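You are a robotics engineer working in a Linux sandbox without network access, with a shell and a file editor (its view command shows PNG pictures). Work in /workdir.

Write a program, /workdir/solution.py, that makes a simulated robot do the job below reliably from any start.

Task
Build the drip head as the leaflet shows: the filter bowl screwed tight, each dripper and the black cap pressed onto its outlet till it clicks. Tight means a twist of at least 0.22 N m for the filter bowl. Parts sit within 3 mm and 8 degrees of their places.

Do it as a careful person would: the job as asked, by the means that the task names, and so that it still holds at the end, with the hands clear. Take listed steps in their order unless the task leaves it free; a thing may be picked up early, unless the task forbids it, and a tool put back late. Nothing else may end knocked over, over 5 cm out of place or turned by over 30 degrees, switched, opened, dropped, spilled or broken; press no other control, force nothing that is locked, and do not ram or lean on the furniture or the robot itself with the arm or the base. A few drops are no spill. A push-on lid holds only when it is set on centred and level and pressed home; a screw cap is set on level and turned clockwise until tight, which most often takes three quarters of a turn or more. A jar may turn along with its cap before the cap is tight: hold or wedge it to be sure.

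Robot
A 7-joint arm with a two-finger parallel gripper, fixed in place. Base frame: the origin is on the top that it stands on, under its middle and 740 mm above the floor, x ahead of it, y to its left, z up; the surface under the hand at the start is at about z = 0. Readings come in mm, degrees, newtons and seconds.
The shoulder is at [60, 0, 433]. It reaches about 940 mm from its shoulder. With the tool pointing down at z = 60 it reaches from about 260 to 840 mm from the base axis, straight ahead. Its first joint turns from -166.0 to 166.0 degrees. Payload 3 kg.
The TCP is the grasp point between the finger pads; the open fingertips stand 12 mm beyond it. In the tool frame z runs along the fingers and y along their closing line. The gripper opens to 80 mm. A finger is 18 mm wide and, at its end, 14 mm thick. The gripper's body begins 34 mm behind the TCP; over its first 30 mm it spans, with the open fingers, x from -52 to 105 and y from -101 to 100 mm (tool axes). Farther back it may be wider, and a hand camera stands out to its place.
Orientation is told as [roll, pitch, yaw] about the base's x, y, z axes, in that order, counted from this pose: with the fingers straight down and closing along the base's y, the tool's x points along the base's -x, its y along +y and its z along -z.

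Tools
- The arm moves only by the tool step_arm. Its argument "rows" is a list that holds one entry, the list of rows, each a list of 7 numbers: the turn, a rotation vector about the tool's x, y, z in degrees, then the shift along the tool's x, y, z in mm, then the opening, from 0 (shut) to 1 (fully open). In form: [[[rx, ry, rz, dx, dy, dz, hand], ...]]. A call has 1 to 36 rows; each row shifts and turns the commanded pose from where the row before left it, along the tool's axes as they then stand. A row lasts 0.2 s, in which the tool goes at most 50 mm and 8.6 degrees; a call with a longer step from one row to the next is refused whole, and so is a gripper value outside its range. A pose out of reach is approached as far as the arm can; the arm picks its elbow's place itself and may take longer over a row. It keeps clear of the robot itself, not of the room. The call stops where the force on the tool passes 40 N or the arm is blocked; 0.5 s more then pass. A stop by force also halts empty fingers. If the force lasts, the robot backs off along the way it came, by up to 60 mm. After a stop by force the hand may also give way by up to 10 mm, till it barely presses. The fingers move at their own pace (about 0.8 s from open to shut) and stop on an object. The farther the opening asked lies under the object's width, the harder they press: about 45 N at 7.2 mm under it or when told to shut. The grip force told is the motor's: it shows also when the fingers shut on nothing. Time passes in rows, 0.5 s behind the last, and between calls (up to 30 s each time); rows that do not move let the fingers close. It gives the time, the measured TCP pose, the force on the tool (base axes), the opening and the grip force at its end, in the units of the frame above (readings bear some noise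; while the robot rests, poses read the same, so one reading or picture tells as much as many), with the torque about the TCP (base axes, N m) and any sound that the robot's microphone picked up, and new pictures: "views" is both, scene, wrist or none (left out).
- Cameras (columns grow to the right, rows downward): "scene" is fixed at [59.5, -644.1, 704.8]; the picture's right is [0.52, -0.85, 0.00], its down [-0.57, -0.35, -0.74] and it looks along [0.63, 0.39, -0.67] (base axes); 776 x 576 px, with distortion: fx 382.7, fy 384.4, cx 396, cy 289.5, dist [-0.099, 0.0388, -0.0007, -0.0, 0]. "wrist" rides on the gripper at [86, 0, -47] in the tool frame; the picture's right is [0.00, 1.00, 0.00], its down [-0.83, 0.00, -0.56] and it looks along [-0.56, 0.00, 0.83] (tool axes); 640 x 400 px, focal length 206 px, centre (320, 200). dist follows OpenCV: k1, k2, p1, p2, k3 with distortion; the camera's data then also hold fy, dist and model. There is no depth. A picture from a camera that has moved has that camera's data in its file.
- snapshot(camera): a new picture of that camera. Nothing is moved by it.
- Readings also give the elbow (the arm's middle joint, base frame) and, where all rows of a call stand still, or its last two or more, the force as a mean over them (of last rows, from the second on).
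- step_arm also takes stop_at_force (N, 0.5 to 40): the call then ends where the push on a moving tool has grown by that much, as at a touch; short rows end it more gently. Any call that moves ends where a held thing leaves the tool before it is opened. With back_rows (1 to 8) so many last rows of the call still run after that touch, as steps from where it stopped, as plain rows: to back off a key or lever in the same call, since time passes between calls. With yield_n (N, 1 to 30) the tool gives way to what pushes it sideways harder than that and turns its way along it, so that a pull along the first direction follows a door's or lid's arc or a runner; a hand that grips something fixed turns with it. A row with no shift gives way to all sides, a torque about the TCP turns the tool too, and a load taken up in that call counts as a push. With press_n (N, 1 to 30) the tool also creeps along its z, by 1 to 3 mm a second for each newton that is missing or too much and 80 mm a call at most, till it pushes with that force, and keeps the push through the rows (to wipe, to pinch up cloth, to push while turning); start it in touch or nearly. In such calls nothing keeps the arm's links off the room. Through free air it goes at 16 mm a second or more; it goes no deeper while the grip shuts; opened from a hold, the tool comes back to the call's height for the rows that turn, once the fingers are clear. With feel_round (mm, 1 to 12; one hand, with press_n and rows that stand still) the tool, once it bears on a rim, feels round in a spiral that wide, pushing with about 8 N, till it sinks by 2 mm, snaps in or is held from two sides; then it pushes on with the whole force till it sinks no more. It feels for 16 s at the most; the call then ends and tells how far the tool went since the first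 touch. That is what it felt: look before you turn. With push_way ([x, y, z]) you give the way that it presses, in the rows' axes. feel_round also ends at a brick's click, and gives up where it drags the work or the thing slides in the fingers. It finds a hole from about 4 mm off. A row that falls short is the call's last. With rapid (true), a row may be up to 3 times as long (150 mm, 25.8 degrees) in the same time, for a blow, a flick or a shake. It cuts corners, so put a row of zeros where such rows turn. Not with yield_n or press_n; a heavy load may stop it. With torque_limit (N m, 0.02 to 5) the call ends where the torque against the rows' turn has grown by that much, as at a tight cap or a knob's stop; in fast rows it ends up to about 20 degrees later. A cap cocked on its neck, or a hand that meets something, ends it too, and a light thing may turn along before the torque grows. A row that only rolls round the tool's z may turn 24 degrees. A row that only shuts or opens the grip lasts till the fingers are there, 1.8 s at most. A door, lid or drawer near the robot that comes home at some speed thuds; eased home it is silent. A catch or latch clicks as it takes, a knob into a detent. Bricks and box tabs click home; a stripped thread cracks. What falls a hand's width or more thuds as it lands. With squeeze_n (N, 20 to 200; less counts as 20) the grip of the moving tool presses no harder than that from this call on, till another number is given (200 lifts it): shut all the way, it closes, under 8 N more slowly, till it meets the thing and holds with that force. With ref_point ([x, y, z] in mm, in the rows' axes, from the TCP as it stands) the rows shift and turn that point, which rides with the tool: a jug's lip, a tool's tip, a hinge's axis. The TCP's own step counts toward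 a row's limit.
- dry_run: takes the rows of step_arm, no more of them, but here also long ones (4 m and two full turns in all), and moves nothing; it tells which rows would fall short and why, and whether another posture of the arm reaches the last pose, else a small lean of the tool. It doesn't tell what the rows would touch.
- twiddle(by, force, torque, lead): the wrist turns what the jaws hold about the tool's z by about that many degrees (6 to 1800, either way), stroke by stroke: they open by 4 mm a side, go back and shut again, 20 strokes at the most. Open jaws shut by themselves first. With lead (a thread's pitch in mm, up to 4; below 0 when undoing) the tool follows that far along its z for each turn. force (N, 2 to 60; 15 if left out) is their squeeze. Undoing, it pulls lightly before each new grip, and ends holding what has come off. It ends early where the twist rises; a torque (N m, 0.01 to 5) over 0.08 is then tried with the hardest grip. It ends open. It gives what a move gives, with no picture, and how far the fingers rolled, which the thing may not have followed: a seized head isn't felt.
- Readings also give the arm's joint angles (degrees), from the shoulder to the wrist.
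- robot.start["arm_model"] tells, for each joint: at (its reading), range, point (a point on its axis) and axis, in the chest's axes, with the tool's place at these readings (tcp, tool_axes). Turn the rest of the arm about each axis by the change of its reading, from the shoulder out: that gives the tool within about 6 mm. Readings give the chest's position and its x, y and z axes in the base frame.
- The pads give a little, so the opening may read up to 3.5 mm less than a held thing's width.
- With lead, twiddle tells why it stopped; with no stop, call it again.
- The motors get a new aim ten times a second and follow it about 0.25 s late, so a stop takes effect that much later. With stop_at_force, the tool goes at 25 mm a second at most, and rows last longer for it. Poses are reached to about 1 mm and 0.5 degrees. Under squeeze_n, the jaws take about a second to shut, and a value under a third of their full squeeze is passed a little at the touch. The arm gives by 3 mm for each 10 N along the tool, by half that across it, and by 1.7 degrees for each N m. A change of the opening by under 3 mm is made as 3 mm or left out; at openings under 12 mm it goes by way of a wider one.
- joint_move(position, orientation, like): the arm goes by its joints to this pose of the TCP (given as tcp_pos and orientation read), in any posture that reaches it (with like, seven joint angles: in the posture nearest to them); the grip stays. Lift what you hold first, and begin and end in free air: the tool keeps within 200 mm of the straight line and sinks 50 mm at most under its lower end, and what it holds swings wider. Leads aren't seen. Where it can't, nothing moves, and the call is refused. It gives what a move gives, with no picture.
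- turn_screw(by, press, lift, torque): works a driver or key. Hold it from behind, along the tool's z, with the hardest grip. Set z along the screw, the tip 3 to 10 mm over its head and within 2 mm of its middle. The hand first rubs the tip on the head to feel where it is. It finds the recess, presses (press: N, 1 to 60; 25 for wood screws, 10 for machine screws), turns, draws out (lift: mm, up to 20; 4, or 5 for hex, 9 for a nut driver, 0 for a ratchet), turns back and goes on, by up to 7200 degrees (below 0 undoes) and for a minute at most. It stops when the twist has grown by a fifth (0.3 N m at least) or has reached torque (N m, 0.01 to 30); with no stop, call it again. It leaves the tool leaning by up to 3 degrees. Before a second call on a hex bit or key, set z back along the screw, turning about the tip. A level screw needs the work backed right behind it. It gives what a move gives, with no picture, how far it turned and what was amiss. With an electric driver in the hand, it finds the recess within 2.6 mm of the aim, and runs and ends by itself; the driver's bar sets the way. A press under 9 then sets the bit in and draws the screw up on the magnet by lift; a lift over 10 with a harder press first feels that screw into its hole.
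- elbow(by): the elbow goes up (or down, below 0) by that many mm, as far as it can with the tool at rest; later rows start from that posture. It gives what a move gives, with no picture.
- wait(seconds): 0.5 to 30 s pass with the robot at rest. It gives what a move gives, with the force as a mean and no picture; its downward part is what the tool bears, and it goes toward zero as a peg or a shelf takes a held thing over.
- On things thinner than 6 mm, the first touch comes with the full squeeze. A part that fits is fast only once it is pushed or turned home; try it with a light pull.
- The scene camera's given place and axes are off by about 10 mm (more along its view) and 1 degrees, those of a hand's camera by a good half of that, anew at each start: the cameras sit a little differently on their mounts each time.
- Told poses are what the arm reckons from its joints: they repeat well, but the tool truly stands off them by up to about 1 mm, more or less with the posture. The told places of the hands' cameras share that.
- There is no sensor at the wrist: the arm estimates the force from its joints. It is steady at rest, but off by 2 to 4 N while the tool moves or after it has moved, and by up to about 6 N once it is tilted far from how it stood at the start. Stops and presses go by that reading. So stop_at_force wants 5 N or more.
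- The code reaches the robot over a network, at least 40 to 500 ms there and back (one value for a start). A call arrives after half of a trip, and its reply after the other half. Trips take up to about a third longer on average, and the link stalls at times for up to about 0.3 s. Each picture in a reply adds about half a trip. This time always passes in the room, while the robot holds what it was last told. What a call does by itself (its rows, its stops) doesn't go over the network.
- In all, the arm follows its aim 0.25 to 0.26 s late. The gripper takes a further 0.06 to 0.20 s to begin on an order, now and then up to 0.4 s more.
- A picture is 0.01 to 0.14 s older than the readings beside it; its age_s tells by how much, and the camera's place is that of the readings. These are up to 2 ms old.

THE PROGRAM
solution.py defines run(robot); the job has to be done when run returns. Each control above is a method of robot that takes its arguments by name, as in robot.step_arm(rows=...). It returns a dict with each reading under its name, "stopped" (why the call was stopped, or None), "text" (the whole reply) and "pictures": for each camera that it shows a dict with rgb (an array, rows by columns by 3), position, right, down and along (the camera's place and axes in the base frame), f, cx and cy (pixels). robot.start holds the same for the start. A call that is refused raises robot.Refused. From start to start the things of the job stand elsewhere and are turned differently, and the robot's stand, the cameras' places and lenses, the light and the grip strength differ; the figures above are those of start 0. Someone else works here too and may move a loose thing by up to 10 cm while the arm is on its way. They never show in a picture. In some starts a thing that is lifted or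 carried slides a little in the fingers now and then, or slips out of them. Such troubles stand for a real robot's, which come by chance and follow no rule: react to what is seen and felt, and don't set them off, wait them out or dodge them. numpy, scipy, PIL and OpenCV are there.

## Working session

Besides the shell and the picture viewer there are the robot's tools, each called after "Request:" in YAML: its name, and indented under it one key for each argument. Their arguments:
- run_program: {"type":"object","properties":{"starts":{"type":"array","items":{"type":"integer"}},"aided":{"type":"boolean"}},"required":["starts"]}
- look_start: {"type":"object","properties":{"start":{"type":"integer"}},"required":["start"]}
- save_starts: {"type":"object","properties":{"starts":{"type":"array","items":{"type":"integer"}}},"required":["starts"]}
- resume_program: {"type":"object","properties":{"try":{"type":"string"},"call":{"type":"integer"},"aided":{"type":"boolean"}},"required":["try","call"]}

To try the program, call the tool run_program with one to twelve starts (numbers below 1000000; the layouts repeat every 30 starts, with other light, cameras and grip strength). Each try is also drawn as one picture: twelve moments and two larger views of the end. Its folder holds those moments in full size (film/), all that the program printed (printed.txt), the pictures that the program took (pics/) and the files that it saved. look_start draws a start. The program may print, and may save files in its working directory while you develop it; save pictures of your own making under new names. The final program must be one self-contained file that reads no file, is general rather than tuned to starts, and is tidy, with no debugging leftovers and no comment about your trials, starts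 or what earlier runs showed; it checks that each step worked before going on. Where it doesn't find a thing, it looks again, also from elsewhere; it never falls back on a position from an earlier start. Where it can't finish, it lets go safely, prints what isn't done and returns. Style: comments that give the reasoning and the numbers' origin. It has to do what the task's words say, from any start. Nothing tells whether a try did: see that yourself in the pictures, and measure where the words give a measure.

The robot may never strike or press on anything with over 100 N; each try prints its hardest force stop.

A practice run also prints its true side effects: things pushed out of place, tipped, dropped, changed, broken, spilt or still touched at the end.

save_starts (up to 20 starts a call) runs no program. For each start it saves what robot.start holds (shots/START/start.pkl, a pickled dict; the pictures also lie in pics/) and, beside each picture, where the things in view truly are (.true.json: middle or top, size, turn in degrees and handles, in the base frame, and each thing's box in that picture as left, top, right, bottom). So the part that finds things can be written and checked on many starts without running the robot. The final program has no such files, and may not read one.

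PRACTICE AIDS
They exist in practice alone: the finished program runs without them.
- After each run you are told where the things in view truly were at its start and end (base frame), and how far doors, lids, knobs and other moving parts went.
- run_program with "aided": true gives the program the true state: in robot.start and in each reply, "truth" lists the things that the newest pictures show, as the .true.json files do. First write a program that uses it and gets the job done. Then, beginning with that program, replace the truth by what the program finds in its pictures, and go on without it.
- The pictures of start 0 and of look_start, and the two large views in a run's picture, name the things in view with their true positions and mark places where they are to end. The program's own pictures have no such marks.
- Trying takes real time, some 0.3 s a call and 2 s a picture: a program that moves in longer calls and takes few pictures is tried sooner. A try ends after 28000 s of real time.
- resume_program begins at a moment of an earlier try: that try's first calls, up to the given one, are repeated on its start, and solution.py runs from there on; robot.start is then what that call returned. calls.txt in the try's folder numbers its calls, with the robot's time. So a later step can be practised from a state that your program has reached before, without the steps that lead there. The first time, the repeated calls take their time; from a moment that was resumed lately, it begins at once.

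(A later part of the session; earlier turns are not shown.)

```bash
cd /workdir && ls -la . dev src && cat src/a_head.py
```

```text
.:
total 36
drwxr-xr-x  8 agent agent 4096 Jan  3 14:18 .
drwxr-xr-x 22 root  root  4096 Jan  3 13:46 ..
drwxr-xr-x  2 agent agent 4096 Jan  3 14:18 dev
drwxr-xr-x  2 agent agent 4096 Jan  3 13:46 pics
drwxr-xr-x 19 agent agent 4096 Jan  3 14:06 runs
drwxr-xr-x 32 agent agent 4096 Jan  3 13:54 shots
-rw-r--r--  1 agent agent 3014 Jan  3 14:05 solution.py
drwxr-xr-x  2 agent agent 4096 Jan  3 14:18 src
drwxr-xr-x  3 agent agent 4096 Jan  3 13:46 start0

dev:
total 9008
drwxr-xr-x 2 agent agent    4096 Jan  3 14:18 .
drwxr-xr-x 8 agent agent    4096 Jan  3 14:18 ..
-rw-r--r-- 1 agent agent     771 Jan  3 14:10 P6.pkl
-rw-r--r-- 1 agent agent 1332573 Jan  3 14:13 a.png
-rw-r--r-- 1 agent agent  591519 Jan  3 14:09 b.png
-rw-r--r-- 1 agent agent    2560 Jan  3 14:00 base.py
-rw-r--r-- 1 agent agent    2409 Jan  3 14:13 col.py
-rw-r--r-- 1 agent agent    1211 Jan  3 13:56 e1.py
-rw-r--r-- 1 agent agent    1170 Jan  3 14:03 e2.py
-rw-r--r-- 1 agent agent     454 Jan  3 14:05 e3.py
-rw-r--r-- 1 agent agent    6019 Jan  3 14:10 fitdims.py
-rw-r--r-- 1 agent agent   24023 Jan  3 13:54 layouts.txt
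-rw-r--r-- 1 agent agent  923532 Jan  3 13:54 m_scene0.jpg
-rw-r--r-- 1 agent agent  940586 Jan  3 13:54 m_scene1.jpg
-rw-r--r-- 1 agent agent  928899 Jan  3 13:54 m_scene2.jpg
-rw-r--r-- 1 agent agent  953779 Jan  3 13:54 m_scene3.jpg
-rw-r--r-- 1 agent agent  857423 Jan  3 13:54 m_scene4.jpg
-rw-r--r-- 1 agent agent  531505 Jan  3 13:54 m_wrist0.jpg
-rw-r--r-- 1 agent agent  490359 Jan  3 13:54 m_wrist1.jpg
-rw-r--r-- 1 agent agent  503529 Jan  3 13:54 m_wrist2.jpg
-rw-r--r-- 1 agent agent  493452 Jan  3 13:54 m_wrist3.jpg
-rw-r--r-- 1 agent agent  569398 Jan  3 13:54 m_wrist4.jpg
-rw-r--r-- 1 agent agent    1006 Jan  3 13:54 mont.py
-rw-r--r-- 1 agent agent    1150 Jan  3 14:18 t1.py
-rw-r--r-- 1 agent agent     658 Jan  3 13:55 tab.py
-rw-r--r-- 1 agent agent     744 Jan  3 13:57 up.py

src:
total 36
drwxr-xr-x 2 agent agent  4096 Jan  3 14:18 .
drwxr-xr-x 8 agent agent  4096 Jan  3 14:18 ..
-rw-r--r-- 1 agent agent  6270 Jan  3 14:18 a_head.py
-rw-r--r-- 1 agent agent 17929 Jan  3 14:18 b_vision.py
"""Builds the drip head shown on its leaflet, with the hand camera as the only eye.

1. Find the manifold from above, and calibrate the hand camera on it from several sides.
2. Read from the leaflet which colour goes on which outlet.
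3. Fit gasket, screen, bowl and the six outlet parts in the leaflet's order. A part that lies on its
   side is first stood up on a free spot: taken with the hand tilted one way, set down tilted the other.

Every grasp, set-down and path is chosen among many candidates by checking a model of the whole arm
against a model of the bench. Lengths are in mm, angles in degrees, forces in N. The sizes of the
things were measured by fitting their outlines in calibrated pictures, those of the hand by touch.
"""
import itertools
from dataclasses import dataclass

import cv2
import numpy as np
from scipy import ndimage
from scipy.spatial.transform import Rotation

UP = np.array([0.0, 0.0, 1.0])

# The manifold in its own frame: origin on the bench under the neck, x along the outlets, y to the leaflet.
PLATE = ((-65, -35, 0), (295, 35, 6))
BAR = ((0, -15, 0), (286, 15, 36))
INLET = ((-62, -9, 6), (-30, 9, 31))
BOLTS = [(x, y) for x in (-55, 285) for y in (-25, 25)]
DECK = 36.0                                     # top of the bar and of the shoulder round the neck
SHOULDER_R = 31.0
NECK_R, NECK_BORE, NECK_TOP = 22.0, 16.6, 49.5
PEG_R, PEG_TOP = 8.4, 48.0
OUTLETS = 75.0 + 38.0 * np.arange(6)
BARB_R, BARB_TOP = 3.4, 47.3
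LABEL_Y, LABEL_Z, LABEL_HALF = -25.7, 6.5, 8.0

# A leaflet is a sheet that leans back on a card stand.
SHEET_HALF, SHEET_LENGTH, SHEET_LEAN, STAND_DEPTH = 210.0, 304.0, 30.0, 193.0

# A part is a stack of cylinders (radius, from, to), counted from the face that meets the manifold.
DRIPPER = ((10.0, 0.0, 20.0), (2.7, 20.0, 29.0))
SHAPES = {
    "gasket": ((28.0, 0.0, 4.0),),
    "screen": ((13.0, 0.0, 62.0),),
    "bowl": ((28.0, 0.0, 26.0), (25.0, 26.0, 70.0)),
    "black": ((10.0, 0.0, 20.0),),
    "blue": DRIPPER, "red": DRIPPER, "yellow": DRIPPER, "green": DRIPPER,
}
GASKET_BORE, SCREEN_BORE = 23.0, 9.0
REST_TOP = 10.0                                 # the gasket waits on a wooden rest this high

# Hue (middle, half width) and least saturation. The wood has hue 37 and saturation 0.3 to 0.45.
COLOURS = {
    "red": (1, 14, 0.50), "gasket": (19, 11, 0.55), "yellow": (49, 9, 0.60),
    "green": (125, 35, 0.30), "bowl": (182, 20, 0.35), "blue": (224, 18, 0.45),
}

# The hand camera's nominal place and axes (right, down, along) in the tool frame.
CAMERA_PLACE = np.array([86.3, 0.0, -46.7])
CAMERA_AXES = np.array([[0, 1, 0], [-0.827, 0, -0.5622], [-0.5622, 0, 0.827]]).T
FINGERTIP = 12.5


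class Trouble(Exception):
    """A step did not work out; the caller looks again and tries anew."""


# ---------------------------------------------------------------------------------------------- geometry

def unit(v):
    return v / (np.linalg.norm(v, axis=-1, keepdims=True) + 1e-12)


def wrap(angle):
    return (angle + 180.0) % 360.0 - 180.0


def heading(angle):
    a = np.radians(angle)
    return np.stack([np.cos(a), np.sin(a), np.zeros_like(a)], axis=-1)


def bearing(v):
    return np.degrees(np.arctan2(v[..., 1], v[..., 0]))


def grid(*ranges):
    return np.array(list(itertools.product(*ranges)), float)


def tool_axes(pose):
    """Axes of poses [x, y, z, yaw, tilt]. The camera looks towards `yaw`; `tilt` turns the hand about
    the fingers' closing line, and above 0 it raises the camera and leans the wrist towards `yaw`."""
    pose = np.asarray(pose, float)
    ahead, tilt = heading(pose[..., 3]), np.radians(pose[..., 4])[..., None]
    x = -ahead * np.cos(tilt) + UP * np.sin(tilt)
    z = -ahead * np.sin(tilt) - UP * np.cos(tilt)
    return np.stack([x, np.cross(z, x), z], axis=-1)


def raised(pose, by):
    return pose + np.array([0, 0, by, 0, 0])


class Frame:
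    """A level frame on the bench."""

    def __init__(self, x, y, yaw, z=0.0):
        self.origin, self.yaw = np.array([x, y, z], float), float(yaw)
        self.axes = np.column_stack([heading(self.yaw), heading(self.yaw + 90.0), UP])

    def to_base(self, points):
        return np.asarray(points, float) @ self.axes.T + self.origin

    def to_local(self, points):
        return (points - self.origin) @ self.axes


@dataclass(eq=False)
class Part:
    kind: str
    foot: np.ndarray        # middle of the face that meets the manifold
    axis: np.ndarray        # points up once the part is fitted
    match: float = 1.0      # how well the picture agreed with the shape, 0 to 1
    seen_from: float = 0.0  # the camera's distance

    @property
    def shape(self):
        return SHAPES[self.kind]

    @property
    def middle(self):
        return self.foot + self.axis * self.grip_length / 2

    @property
    def grip_length(self):
        """Length of the thick stretch, without a dripper's nozzle."""
        return max(top for radius, _, top in self.shape if radius > 5)

    @property
    def upright(self):
        return self.axis[2] > 0.95

    def rims(self, count=20):
        """Points round both ends of each cylinder."""
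        ring = circle(self.axis, count)
        return [np.vstack([self.foot + self.axis * h + ring * radius for h in ends])
                for radius, *ends in self.shape]


def circle(axis, count):
    first = unit(np.cross(axis, [0.6, 0.64, 0.48]))
    a = np.arange(count)[:, None] * 2 * np.pi / count
    return np.cos(a) * first + np.sin(a) * np.cross(axis, first)


def box_corners(low, high):
    return grid(*zip(low, high))


def finger_blocks(gap):
    """Corners of each finger's tip and of its slanting shank, in the tool frame."""
    tip = box_corners((-9, 0, -9), (9, 14, FINGERTIP))
    shank = np.vstack([grid((-9, 9), (4, 16), (-9,)), grid((-10.5, 10.5), (0, 27), (-42,))])
    return [(block + [0, gap / 2, 0]) * [1, side, 1] for side in (-1, 1) for block in (tip, shank)]


def sheet_points(leaflet, across, up):
    """Points of a leaflet's face. Its frame has x along the sheet's foot and y to the back."""
    lean = np.radians(SHEET_LEAN)
    across, up = np.broadcast_arrays(np.asarray(across, float), np.asarray(up, float))
    return leaflet.to_base(np.stack([across, up * np.sin(lean), 2 + up * np.cos(lean)], axis=-1))
```

```bash
cd /workdir && cat src/b_vision.py && cat dev/t1.py && cat dev/base.py
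```

```text
# ------------------------------------------------------------------------------------------------ vision

def ramp(value, middle, width):
    return np.clip((value - middle) / width + 0.5, 0, 1)


class Lens:
    """What is learnt about the hand camera: the error of its mount and its colour cast."""

    def __init__(self):
        self.mount = np.zeros(6)    # turn (degrees) and shift, in the camera's axes
        self.gains = np.ones(3)


class View:
    """One picture of the hand camera, with the colour maps made from it."""

    def __init__(self, picture, gap, lens):
        told = np.column_stack([picture["right"], picture["down"], picture["along"]])
        self.told_axes = Rotation.from_matrix(told).as_matrix()
        self.told_place = np.array(picture["position"], float)
        self.tool_axes = self.told_axes @ CAMERA_AXES.T
        self.tcp = self.told_place - self.tool_axes @ CAMERA_PLACE
        self.focal = picture["f"]
        self.centre = np.array([picture["cx"], picture["cy"]]) - 0.5
        self.raw, self.gap, self.lens = picture["rgb"], gap, lens
        self.size = self.raw.shape[:2]
        self.develop()

    def develop(self):
        """Applies what is known about the lens by now."""
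        self.set_mount(self.lens.mount)
        self.rgb = cv2.GaussianBlur(self.raw.astype(np.float32), (0, 0), 0.7) * np.float32(self.lens.gains)
        self.hue, _, self.value = cv2.split(cv2.cvtColor(self.rgb, cv2.COLOR_RGB2HSV))
        self.chroma = self.value - self.rgb.min(axis=2)
        self.saturation = self.chroma / (self.value + 6)    # the 6 keeps grain in the dark from counting
        self.light = self.rgb.mean(axis=2)
        self.warmth = self.rgb[..., 0] - self.rgb[..., 2]
        self.maps = {}

    def set_mount(self, mount):
        self.axes = self.told_axes @ Rotation.from_rotvec(mount[:3], degrees=True).as_matrix()
        self.place = self.told_place + self.told_axes @ mount[3:]

    def project(self, points):
        local = (points - self.place) @ self.axes
        return local[..., :2] / np.maximum(local[..., 2:], 1.0) * self.focal + self.centre

    def at_height(self, pixel, z):
        """Where a pixel's ray meets the level z; None if it looks over the horizon."""
        ray = self.axes @ np.append((np.asarray(pixel) - self.centre) / self.focal, 1.0)
        return self.place + ray * (z - self.place[2]) / ray[2] if ray[2] < -0.1 else None

    def sample(self, image, pixels, outside=0.0):
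        return ndimage.map_coordinates(image, [pixels[..., 1], pixels[..., 0]], order=1, cval=outside)

    def paint(self, solids, grow=0):
        """Mask of convex solids, each given by its corners."""
        mask = np.zeros(self.size, np.uint8)
        for corners in solids:
            ahead = (corners - self.place) @ self.axes[:, 2] > 5
            if ahead.sum() > 2:
                hull = cv2.convexHull(np.int32(np.round(self.project(corners[ahead]) * 8)))
                cv2.fillConvexPoly(mask, hull, 1, shift=3)
        return cv2.dilate(mask, np.ones((2 * grow + 1,) * 2, np.uint8)) > 0

    def fingers(self, grow=4):
        """Mask of the fingers, and of the palm along the picture's lower edge."""
        mask = self.paint([block @ self.tool_axes.T + self.tcp for block in finger_blocks(self.gap)], grow)
        mask[-20:] = True
        return mask

    def likeness(self, kind):
        """How much each pixel looks like `kind`, 0 to 1."""
        if kind not in self.maps:
            if kind in COLOURS:
                hue, width, least = COLOURS[kind]
                like = ramp(-abs(wrap(self.hue - hue)), -width, 6) * ramp(self.saturation, least, 0.16)
            elif kind == "wood":
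                like = (ramp(-abs(self.hue - 36), -16, 6) * ramp(self.saturation, 0.15, 0.08)
                        * ramp(-self.saturation, -0.58, 0.08))
            elif kind == "paper":
                like = ramp(-self.saturation, -0.13, 0.08) * ramp(self.light, 75, 60)
            elif kind == "black":
                like = ramp(-self.warmth / (self.value + 25), -0.08, 0.08) * ramp(-self.light, -125, 40)
            else:
                like = ramp(-self.saturation, -0.19, 0.1)
            self.maps[kind] = like.astype(np.float32)
        return self.maps[kind]


def edge_line(start, end, count, outward):
    """An edge is rows of [point, tangent, a direction that leads out of the thing]."""
    start, end = np.array(start, float), np.array(end, float)
    points = np.linspace(start, end, count + 2)[1:-1]
    return np.hstack([points, np.tile([*unit(end - start), *outward], (count, 1))])


def edge_ring(centre, axis, radius, count):
    ring = circle(axis, count)
    return np.hstack([centre + ring * radius, np.cross(axis, ring), ring])


def cylinder_outline(foot, axis, cylinder, eye, count):
    """The edges of a cylinder that make its silhouette as seen from `eye`."""
    radius, low, high = cylinder
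    edges = []
    for height, face in ((low, -axis), (high, axis)):
        rim = edge_ring(foot + axis * height, axis, radius, count)
        sight = eye - rim[:, :3]
        rim = rim[((sight * rim[:, 6:]).sum(axis=1) > 0) != (sight @ face > 0)]
        rim[:, 6:] += face
        edges.append(rim)
    across = eye - foot - axis * ((eye - foot) @ axis)
    cosine = radius / max(np.linalg.norm(across), 1e-6)
    if cosine < 1:
        for side in (-1, 1):
            normal = unit(across) * cosine + side * np.cross(axis, unit(across)) * np.sqrt(1 - cosine ** 2)
            line = foot + normal * radius
            edges.append(edge_line(line + axis * low, line + axis * high, count // 3, normal))
    return np.vstack(edges)


def find_edges(view, image, edges, reach, least, hidden):
    """Seeks each edge point across its edge, up to `reach` pixels, where `image` falls going outward.
    Returns which were found, their normals in the picture and the pixels where they were found."""
    pixels = view.project(edges[:, :3])
    tangent = view.project(edges[:, :3] + 0.1 * edges[:, 3:6]) - pixels
    outward = view.project(edges[:, :3] + 0.1 * edges[:, 6:]) - pixels
    normal = unit(tangent[:, ::-1] * [1, -1])
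    normal *= np.sign((normal * outward).sum(axis=1))[:, None]
    steps = np.arange(-reach - 1, reach + 1.01, 0.25)
    profile = view.sample(image, pixels[:, None] + normal[:, None] * steps[:, None], np.nan)
    fall, steps = np.nan_to_num(profile[:, :-8] - profile[:, 8:]), steps[4:-4]
    best = np.argmax(fall * np.exp(-0.5 * (steps / reach) ** 2), axis=1)
    peak = fall[np.arange(len(best)), best]
    weight = np.maximum(fall - 0.6 * peak[:, None], 0) * (abs(steps - steps[best][:, None]) < 2.1)
    targets = pixels + normal * ((weight * steps).sum(axis=1) / (weight.sum(axis=1) + 1e-9))[:, None]
    found = (peak > least) & (best > 0) & (best < len(steps) - 1)
    found &= (view.sample(hidden.astype(np.float32), pixels, 1.0) < 0.5)
    return found, normal, targets


def settle(values, misfit, prior, spread, scale):
    """One robust Gauss-Newton round: `misfit(values)` gives pixels, of which `scale` still count as good."""
    errors = misfit(values)
    slopes = np.column_stack([(misfit(values + 1e-3 * e) - errors) / 1e-3 for e in np.eye(len(values))])
    stiffness = np.diag(1.0 / np.square(spread))
    step = np.zeros(len(values))
    for _ in range(8):
        weight = 1 / (1 + ((errors + slopes @ step) / scale) ** 2)
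        step = -np.linalg.solve(slopes.T @ (slopes * weight[:, None]) + stiffness,
                                slopes.T @ (weight * errors) + stiffness @ (values - prior))
    return values + step, errors + slopes @ step


def moved_edges(edges, frame):
    return np.hstack([frame.to_base(edges[:, :3]), edges[:, 3:6] @ frame.axes.T, edges[:, 6:] @ frame.axes.T])


def manifold_edges(view, frame, rough):
    """The manifold's edges that the camera can see, in its own frame, each with the map that shows it."""
    eye = frame.to_local(view.place)
    (x0, y0, _), (x1, y1, top) = PLATE
    plate = []
    for start, end, outward in (((x0, y0), (x1, y0), (0, -1, 0)), ((x0, y1), (x1, y1), (0, 1, 0)),
                                ((x0, y0), (x0, y1), (-1, 0, 0)), ((x1, y0), (x1, y1), (1, 0, 0))):
        z = 0 if (eye - [*start, 0]) @ outward > 0 else top     # the near side shows its foot
        plate.append(edge_line((*start, z), (*end, z), 24 if outward[1] else 10, outward))
    brass = [cylinder_outline(np.array([x, 0, 0]), UP, (BARB_R, DECK, BARB_TOP), eye, 10) for x in OUTLETS]
    groups = [(np.vstack(plate), -view.warmth), (np.vstack(brass), view.warmth)]
    if not rough:
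        bright = [edge_ring(UP * PEG_TOP, UP, PEG_R, 20)]
        for x, angle in itertools.product(OUTLETS, range(0, 360, 90)):
            out, along = heading(angle) * LABEL_HALF, heading(angle + 90) * LABEL_HALF
            middle = np.array([x, LABEL_Y, LABEL_Z]) + out
            bright.append(edge_line(middle - along, middle + along, 3, unit(out)))
        groups += [(np.vstack(bright), view.light), (edge_ring(UP * NECK_TOP, UP, NECK_BORE, 28), -view.light)]
    for edges, image in groups:
        x, y, z = np.moveaxis(edges[:, None, :3] + unit(eye - edges[:, :3])[:, None]
                              * np.arange(3.0, 70.0, 3.0)[:, None], -1, 0)
        covered = (abs(y) < BAR[1][1]) & (x > INLET[0][0]) & (x < BAR[1][0]) & (z < DECK - 1)
        covered |= (np.hypot(x, y) < SHOULDER_R) & (z < DECK) | (np.hypot(x, y) < NECK_R) & (z < NECK_TOP - 3)
        yield edges[~covered.any(axis=1)], image


def fit_manifold(views, frame, reaches, calibrate, hidden=None):
    """Fits the manifold's place to the views and, with `calibrate`, the camera's mount along with it.
    Returns the frame and the number of edge points that agree with it to a pixel."""
    lens = views[0].lens
    values = np.array([*frame.origin[:2], frame.yaw, frame.origin[2], *lens.mount])
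    if calibrate:   # the spreads are the stated errors of the mount and of the arm's reckoning
        prior, spread = np.array([*values[:3], *np.zeros(7)]), [50, 50, 10, 0.3, 0.6, 0.6, 0.6, 8, 8, 8]
    else:
        prior, spread = values.copy(), [20, 20, 0.3, 0.3, *[1e-4] * 6]
    for reach in reaches:
        matches = []
        for view in views:
            view.set_mount(values[4:])
            mask = view.fingers() if hidden is None else view.fingers() | hidden
            for edges, image in manifold_edges(view, Frame(*values[:4]), rough=reach > 5):
                found, normal, target = find_edges(view, image, moved_edges(edges, Frame(*values[:4])),
                                                   reach, 7, mask)
                matches.append((view, edges[found, :3], normal[found], target[found]))

        def misfit(trial):
            for each in views:
                each.set_mount(trial[4:])
            place = Frame(*trial[:4])
            return np.concatenate([((seen.project(place.to_base(points)) - pixels) * normals).sum(axis=1)
                                   for seen, points, normals, pixels in matches])

        values, errors = settle(values, misfit, prior, spread, 0.25 * reach)
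    if calibrate:
        lens.mount = values[4:]
    for view in views:
        view.set_mount(lens.mount)
    return Frame(*values[:4]), int((abs(errors) < 1).sum())


def find_manifold(view):
    """Seeks a grey strip of the plate's size with wood on both sides; the brass inlet tells its ends apart."""
    cell, cells = 4.0, 280
    steps = (np.arange(cells) - cells / 2) * cell
    across, along = np.meshgrid(steps, steps)
    best_score, best = 0.0, None
    wood = view.likeness("wood")
    grey = ramp(-view.warmth / (view.value + 6), -0.08, 0.1) * ~view.fingers(15)
    maps = [view.sample(image, view.project(np.dstack([along + view.place[0], across + view.place[1],
                                                       0 * along + 12]))) for image in (grey, wood)]
    for angle in np.arange(0.0, 180.0, 2.0):
        turn = cv2.getRotationMatrix2D((cells / 2, cells / 2), -angle, 1.0)
        strip, bench = (cv2.warpAffine(np.float32(image), turn, (cells, cells)) for image in maps)
        strip, flank, end = cv2.blur(strip, (15, 89)), cv2.blur(bench, (3, 89)), cv2.blur(bench, (15, 3))
        score = (strip ** 2 * np.roll(flank, 12, axis=1) * np.roll(flank, -12, axis=1)
                 * (1 + np.roll(end, 49, axis=0) + np.roll(end, -49, axis=0)) / 3)
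        row, column = np.unravel_index(np.argmax(score), score.shape)
        if score[row, column] > best_score:
            best_score = score[row, column]
            middle = view.place * [1, 1, 0] + heading(angle) * steps[row] + heading(angle + 90) * steps[column]
            best = middle, angle
    if best_score < 0.2:
        return None
    middle, angle = best
    frames = [Frame(*(middle - heading(yaw) * (PLATE[0][0] + PLATE[1][0]) / 2)[:2], yaw)
              for yaw in (angle, angle + 180)]
    inlet = grid(range(-56, -34, 4), (-5, 0, 5), (25,))
    return max(frames, key=lambda f: view.sample(view.warmth, view.project(f.to_base(inlet))).mean())


def sheet_edges():
    """The foot and the two sides of a sheet, in its leaflet's frame."""
    level = Frame(0, 0, 0)
    left, right, top_left, top_right = sheet_points(level, [-SHEET_HALF, SHEET_HALF] * 2,
                                                    [0, 0, SHEET_LENGTH, SHEET_LENGTH])
    return np.vstack([edge_line(left, right, 24, unit(left - top_left)),
                      edge_line(left, top_left, 12, (-1, 0, 0)), edge_line(right, top_right, 12, (1, 0, 0))])


def find_leaflets(views, manifold):
    """The leaflets that stand in the row behind the manifold; its own, the nearest, comes first."""
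    edges = sheet_edges()
    inner, outer = edges[:, :3] - 5 * edges[:, 6:], edges[:, :3] + 7 * edges[:, 6:]
    places = grid(np.arange(-500, 850, 10), np.arange(30, 220, 7), (0,))
    votes = []
    for turn in np.arange(-27.0, 28.0, 3.0):
        axes = Frame(0, 0, manifold.yaw + turn).axes
        origins = manifold.to_base(places)[:, None]
        steps = []
        for view in views:
            paper = np.where(view.fingers(), np.nan, view.likeness("paper") * view.light)
            paper = np.pad(paper, 1, constant_values=np.nan)
            sides = [np.int32(view.project(origins + points @ axes.T) + 1.5) for points in (inner, outer)]
            within, beyond = (paper[np.clip(p[..., 1], 0, paper.shape[0] - 1), np.clip(p[..., 0], 0, paper.shape[1] - 1)]
                              for p in sides)
            steps.append(np.clip(np.nan_to_num(within - beyond) / 60, -0.3, 1))
        score = np.max(steps, axis=0).mean(axis=1) * 0.5 + np.mean(steps, axis=(0, 2)) * 0.5
        votes += [(score[i], origins[i, 0], manifold.yaw + turn) for i in np.flatnonzero(score > 0.3)]
    leaflets = []
    for _, origin, yaw in sorted(votes, key=lambda vote: -vote[0]):
        if all(np.linalg.norm(origin - other.origin) > 1.8 * SHEET_HALF for other in leaflets):
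            leaflets.append(fit_leaflet(views, Frame(*origin[:2], yaw), (5, 4, 3, 2))[0])
    centre = manifold.to_base([OUTLETS[1], 0, 0])
    return sorted(leaflets, key=lambda leaflet: np.linalg.norm(leaflet.origin - centre))


def fit_leaflet(views, leaflet, reaches):
    """Returns the leaflet's refined frame and the number of edge points that agree with it."""
    edges = sheet_edges()
    values = prior = np.array([*leaflet.origin[:2], leaflet.yaw])
    for reach in reaches:
        matches = [(view, *find_edges(view, view.likeness("paper") * view.light, moved_edges(edges, Frame(*values)),
                                      reach, 15, view.fingers())) for view in views]

        def misfit(trial):
            points = Frame(*trial).to_base(edges[:, :3])
            return np.concatenate([((view.project(points) - target) * normal).sum(axis=1)[found]
                                   for view, found, normal, target in matches])

        values, errors = settle(values, misfit, prior, [30, 30, 5], 0.3 * reach)
    return Frame(*values), int((abs(errors) < 1.5).sum())


def paper_gains(view, leaflet):
    """Colour gains that make the blank paper of the first panel and the last two neutral."""
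    spots = np.vstack([grid(range(-190, -110, 10), range(155, 185, 10)), grid(range(20, 190, 10), range(20, 50, 10))])
    pixels = view.project(sheet_points(leaflet, *spots.T))
    pixels = pixels[view.sample(view.fingers().astype(np.float32), pixels, 1.0) < 0.5]
    paper = np.median([view.sample(np.float32(view.raw[..., c]), pixels) for c in range(3)], axis=1)
    return np.clip(paper.mean() / paper, 0.8, 1.25)


def read_leaflet(view, leaflet):
    """The kinds for the outlets 1 to 6, or None. Panels 5 and 6, the left half of the lower row, each show
    three parts over their outlets, from left to right; a part is drawn about 12 mm wide there."""
    across, up = np.meshgrid(np.arange(-200.0, 0.0, 0.5), np.arange(56.0, 100.0, 0.5))
    pixels = view.project(sheet_points(leaflet, across, up))
    if view.sample(view.fingers().astype(np.float32), pixels, 1.0).max() > 0.5:
        return None
    red, green, blue = (view.sample(view.rgb[..., c], pixels) for c in range(3))
    darkest = np.minimum(np.minimum(red, green), blue)
    ink = darkest < 0.5 * np.percentile(darkest, 80, axis=0)
    ink = ndimage.binary_opening(ndimage.binary_closing(ink, iterations=2), np.ones((11, 11)))
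    labels, count = ndimage.label(ink)
    order = []
    for label in sorted(range(1, count + 1), key=lambda i: across[labels == i].mean()):
        colour = np.float32([np.median(channel[labels == label]) for channel in (red, green, blue)])
        hue, saturation, _ = cv2.cvtColor(colour[None, None], cv2.COLOR_RGB2HSV)[0, 0]
        tinted = min(("red", "yellow", "green", "blue"), key=lambda kind: abs(wrap(hue - COLOURS[kind][0])))
        order.append(tinted if saturation > 0.3 else "black")
    return order if len(order) == len(OUTLETS) else None
import pickle,time
exec(open('src/a_head.py').read()+open('src/b_vision.py').read())
ims=[]
for s in [0,1,2,3,4,5,7,8,9,11,12,13]:
    L=pickle.load(open(f'runs/008_start{s}/log.pkl','rb')); lens=Lens(); t0=time.time()
    vs=[View(l['pic'],80,lens) for l in L if l['tag']=='survey']
    fs=[find_manifold(v) for v in vs]; t1=time.time()
    az=45 if s in (5,11,13) else 15
    k=[i for i,l in enumerate([l for l in L if l['tag']=='survey']) if abs(bearing(l['p'])-az)<3][0]
    f,n=fit_manifold([vs[k]],fs[k],(6,4,3,2),True)
    lf=[View(l['pic'],80,lens) for l in L if l['tag']=='leaf' and abs(bearing(l['p'])-az)<3]
    t2=time.time(); ls=find_leaflets([vs[k]],f); t3=time.time()
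    lens.gains=paper_gains(vs[k],ls[0]); lf[0].develop(); l0,nl=fit_leaflet(lf,ls[0],(6,4,2))
    tr={tuple(t['centre'][:2])+(t['yaw'],) for l in L for t in l['truth'] if t['name']=='leaflet'}
    print(s,[None if g is None else (*g.origin[:2].round().astype(int).tolist(),int(g.yaw)) for g in fs],n,[(*l.to_base([0,96.5,0])[:2].round().astype(int).tolist(),round(l.yaw,1)) for l in ls],tr,lens.gains.round(2),read_leaflet(lf[0],l0),nl,round(t1-t0,1),round(t3-t2,1))
import numpy as np, cv2, pickle, time
from scipy.spatial.transform import Rotation as Rot
R0 = np.diag([-1., 1., -1.])
def rot(roll=0, pitch=0, yaw=0):
    return Rot.from_euler('xyz', [roll, pitch, yaw], degrees=True).as_matrix() @ R0
def ypt(yaw, tilt=0, side=0):
    "tilt>0: camera side up"
    return rot(0,0,yaw) @ Rot.from_euler('YX',[tilt,side],degrees=True).as_matrix()
class Arm:
    def __init__(s, robot):
        s.r = robot; s.hand = 1.0; s.take(robot.start); s.log=[]
        q=s.o['joint angles']; az=np.degrees(np.arctan2(s.p[1],s.p[0]))
        e=Rot.from_matrix(R0.T@s.R).as_euler('ZYX',degrees=True); y=-e[0]
        y+=360*round((az-q[6]-y)/360)
        s.e=np.array([y,e[1],e[2]]); s.pc=s.p.copy(); s.Rc=s.R.copy()
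    def take(s, o):
        s.o = o; s.p = np.array(o['tcp_pos'], float); s.R = rot(*o['orientation']); return o
    def rows(s, p, e, step=45, ang=8):
        d = np.array(p, float) - s.p
        n = int(max(1, np.ceil(np.linalg.norm(d)/step), np.ceil((np.abs(e-s.e).sum()+1)/ang)))
        out = []; Rc = s.R
        for i in range(n):
            Rn=ypt(*(s.e+(e-s.e)*(i+1)/n))
            out.append([*Rot.from_matrix(Rc.T@Rn).as_rotvec(degrees=True), *(Rc.T @ d/n), s.hand]); Rc = Rn
        return [[float(x) for x in r] for r in out]
    def go(s, p, e=None, step=45, ang=7.5, **kw):
        e = s.e if e is None else np.array((list(e)+[0,0])[:3],float)
        rows = s.rows(p, e, step, ang)
        views = kw.pop('views', None)
        for i in range(0, len(rows), 36):
            k = dict(kw)
            if views and i+36 >= len(rows): k['views'] = views
            o = s.take(s.r.step_arm(rows=[rows[i:i+36]], **k))
            if o['stopped']:
                if not kw: s.show('ABORT'); s.save(); raise SystemExit
                break
        s.e=e
        if not kw and np.linalg.norm(s.p-p)>8: s.show('SHORT'); print(o['text'][:300])
        return o
    def grip(s, hand, **kw):
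        s.hand = hand
        return s.take(s.r.step_arm(rows=[[[0,0,0,0,0,0,hand]]], **kw))
    def snap(s, cam='wrist', tag=''):
        o = s.r.snapshot(camera=cam)
        s.log.append(dict(tag=tag, cam=cam, p=s.p.copy(), R=s.R.copy(), pic=o['pictures'][cam], truth=o.get('truth'), gap=s.o['finger_gap'], q=s.o['joint angles']))
        return o
    def save(s):
        pickle.dump(s.log, open('log.pkl','wb'))
    def show(s, tag=''):
        o=s.o; print(tag, o['clock'], o['tcp_pos'], o['orientation'], o['ft_force'], o['ft_torque'], o['finger_gap'], o['grasp_force'], o['joint angles'], (o['stopped'] or '')[:70])
```

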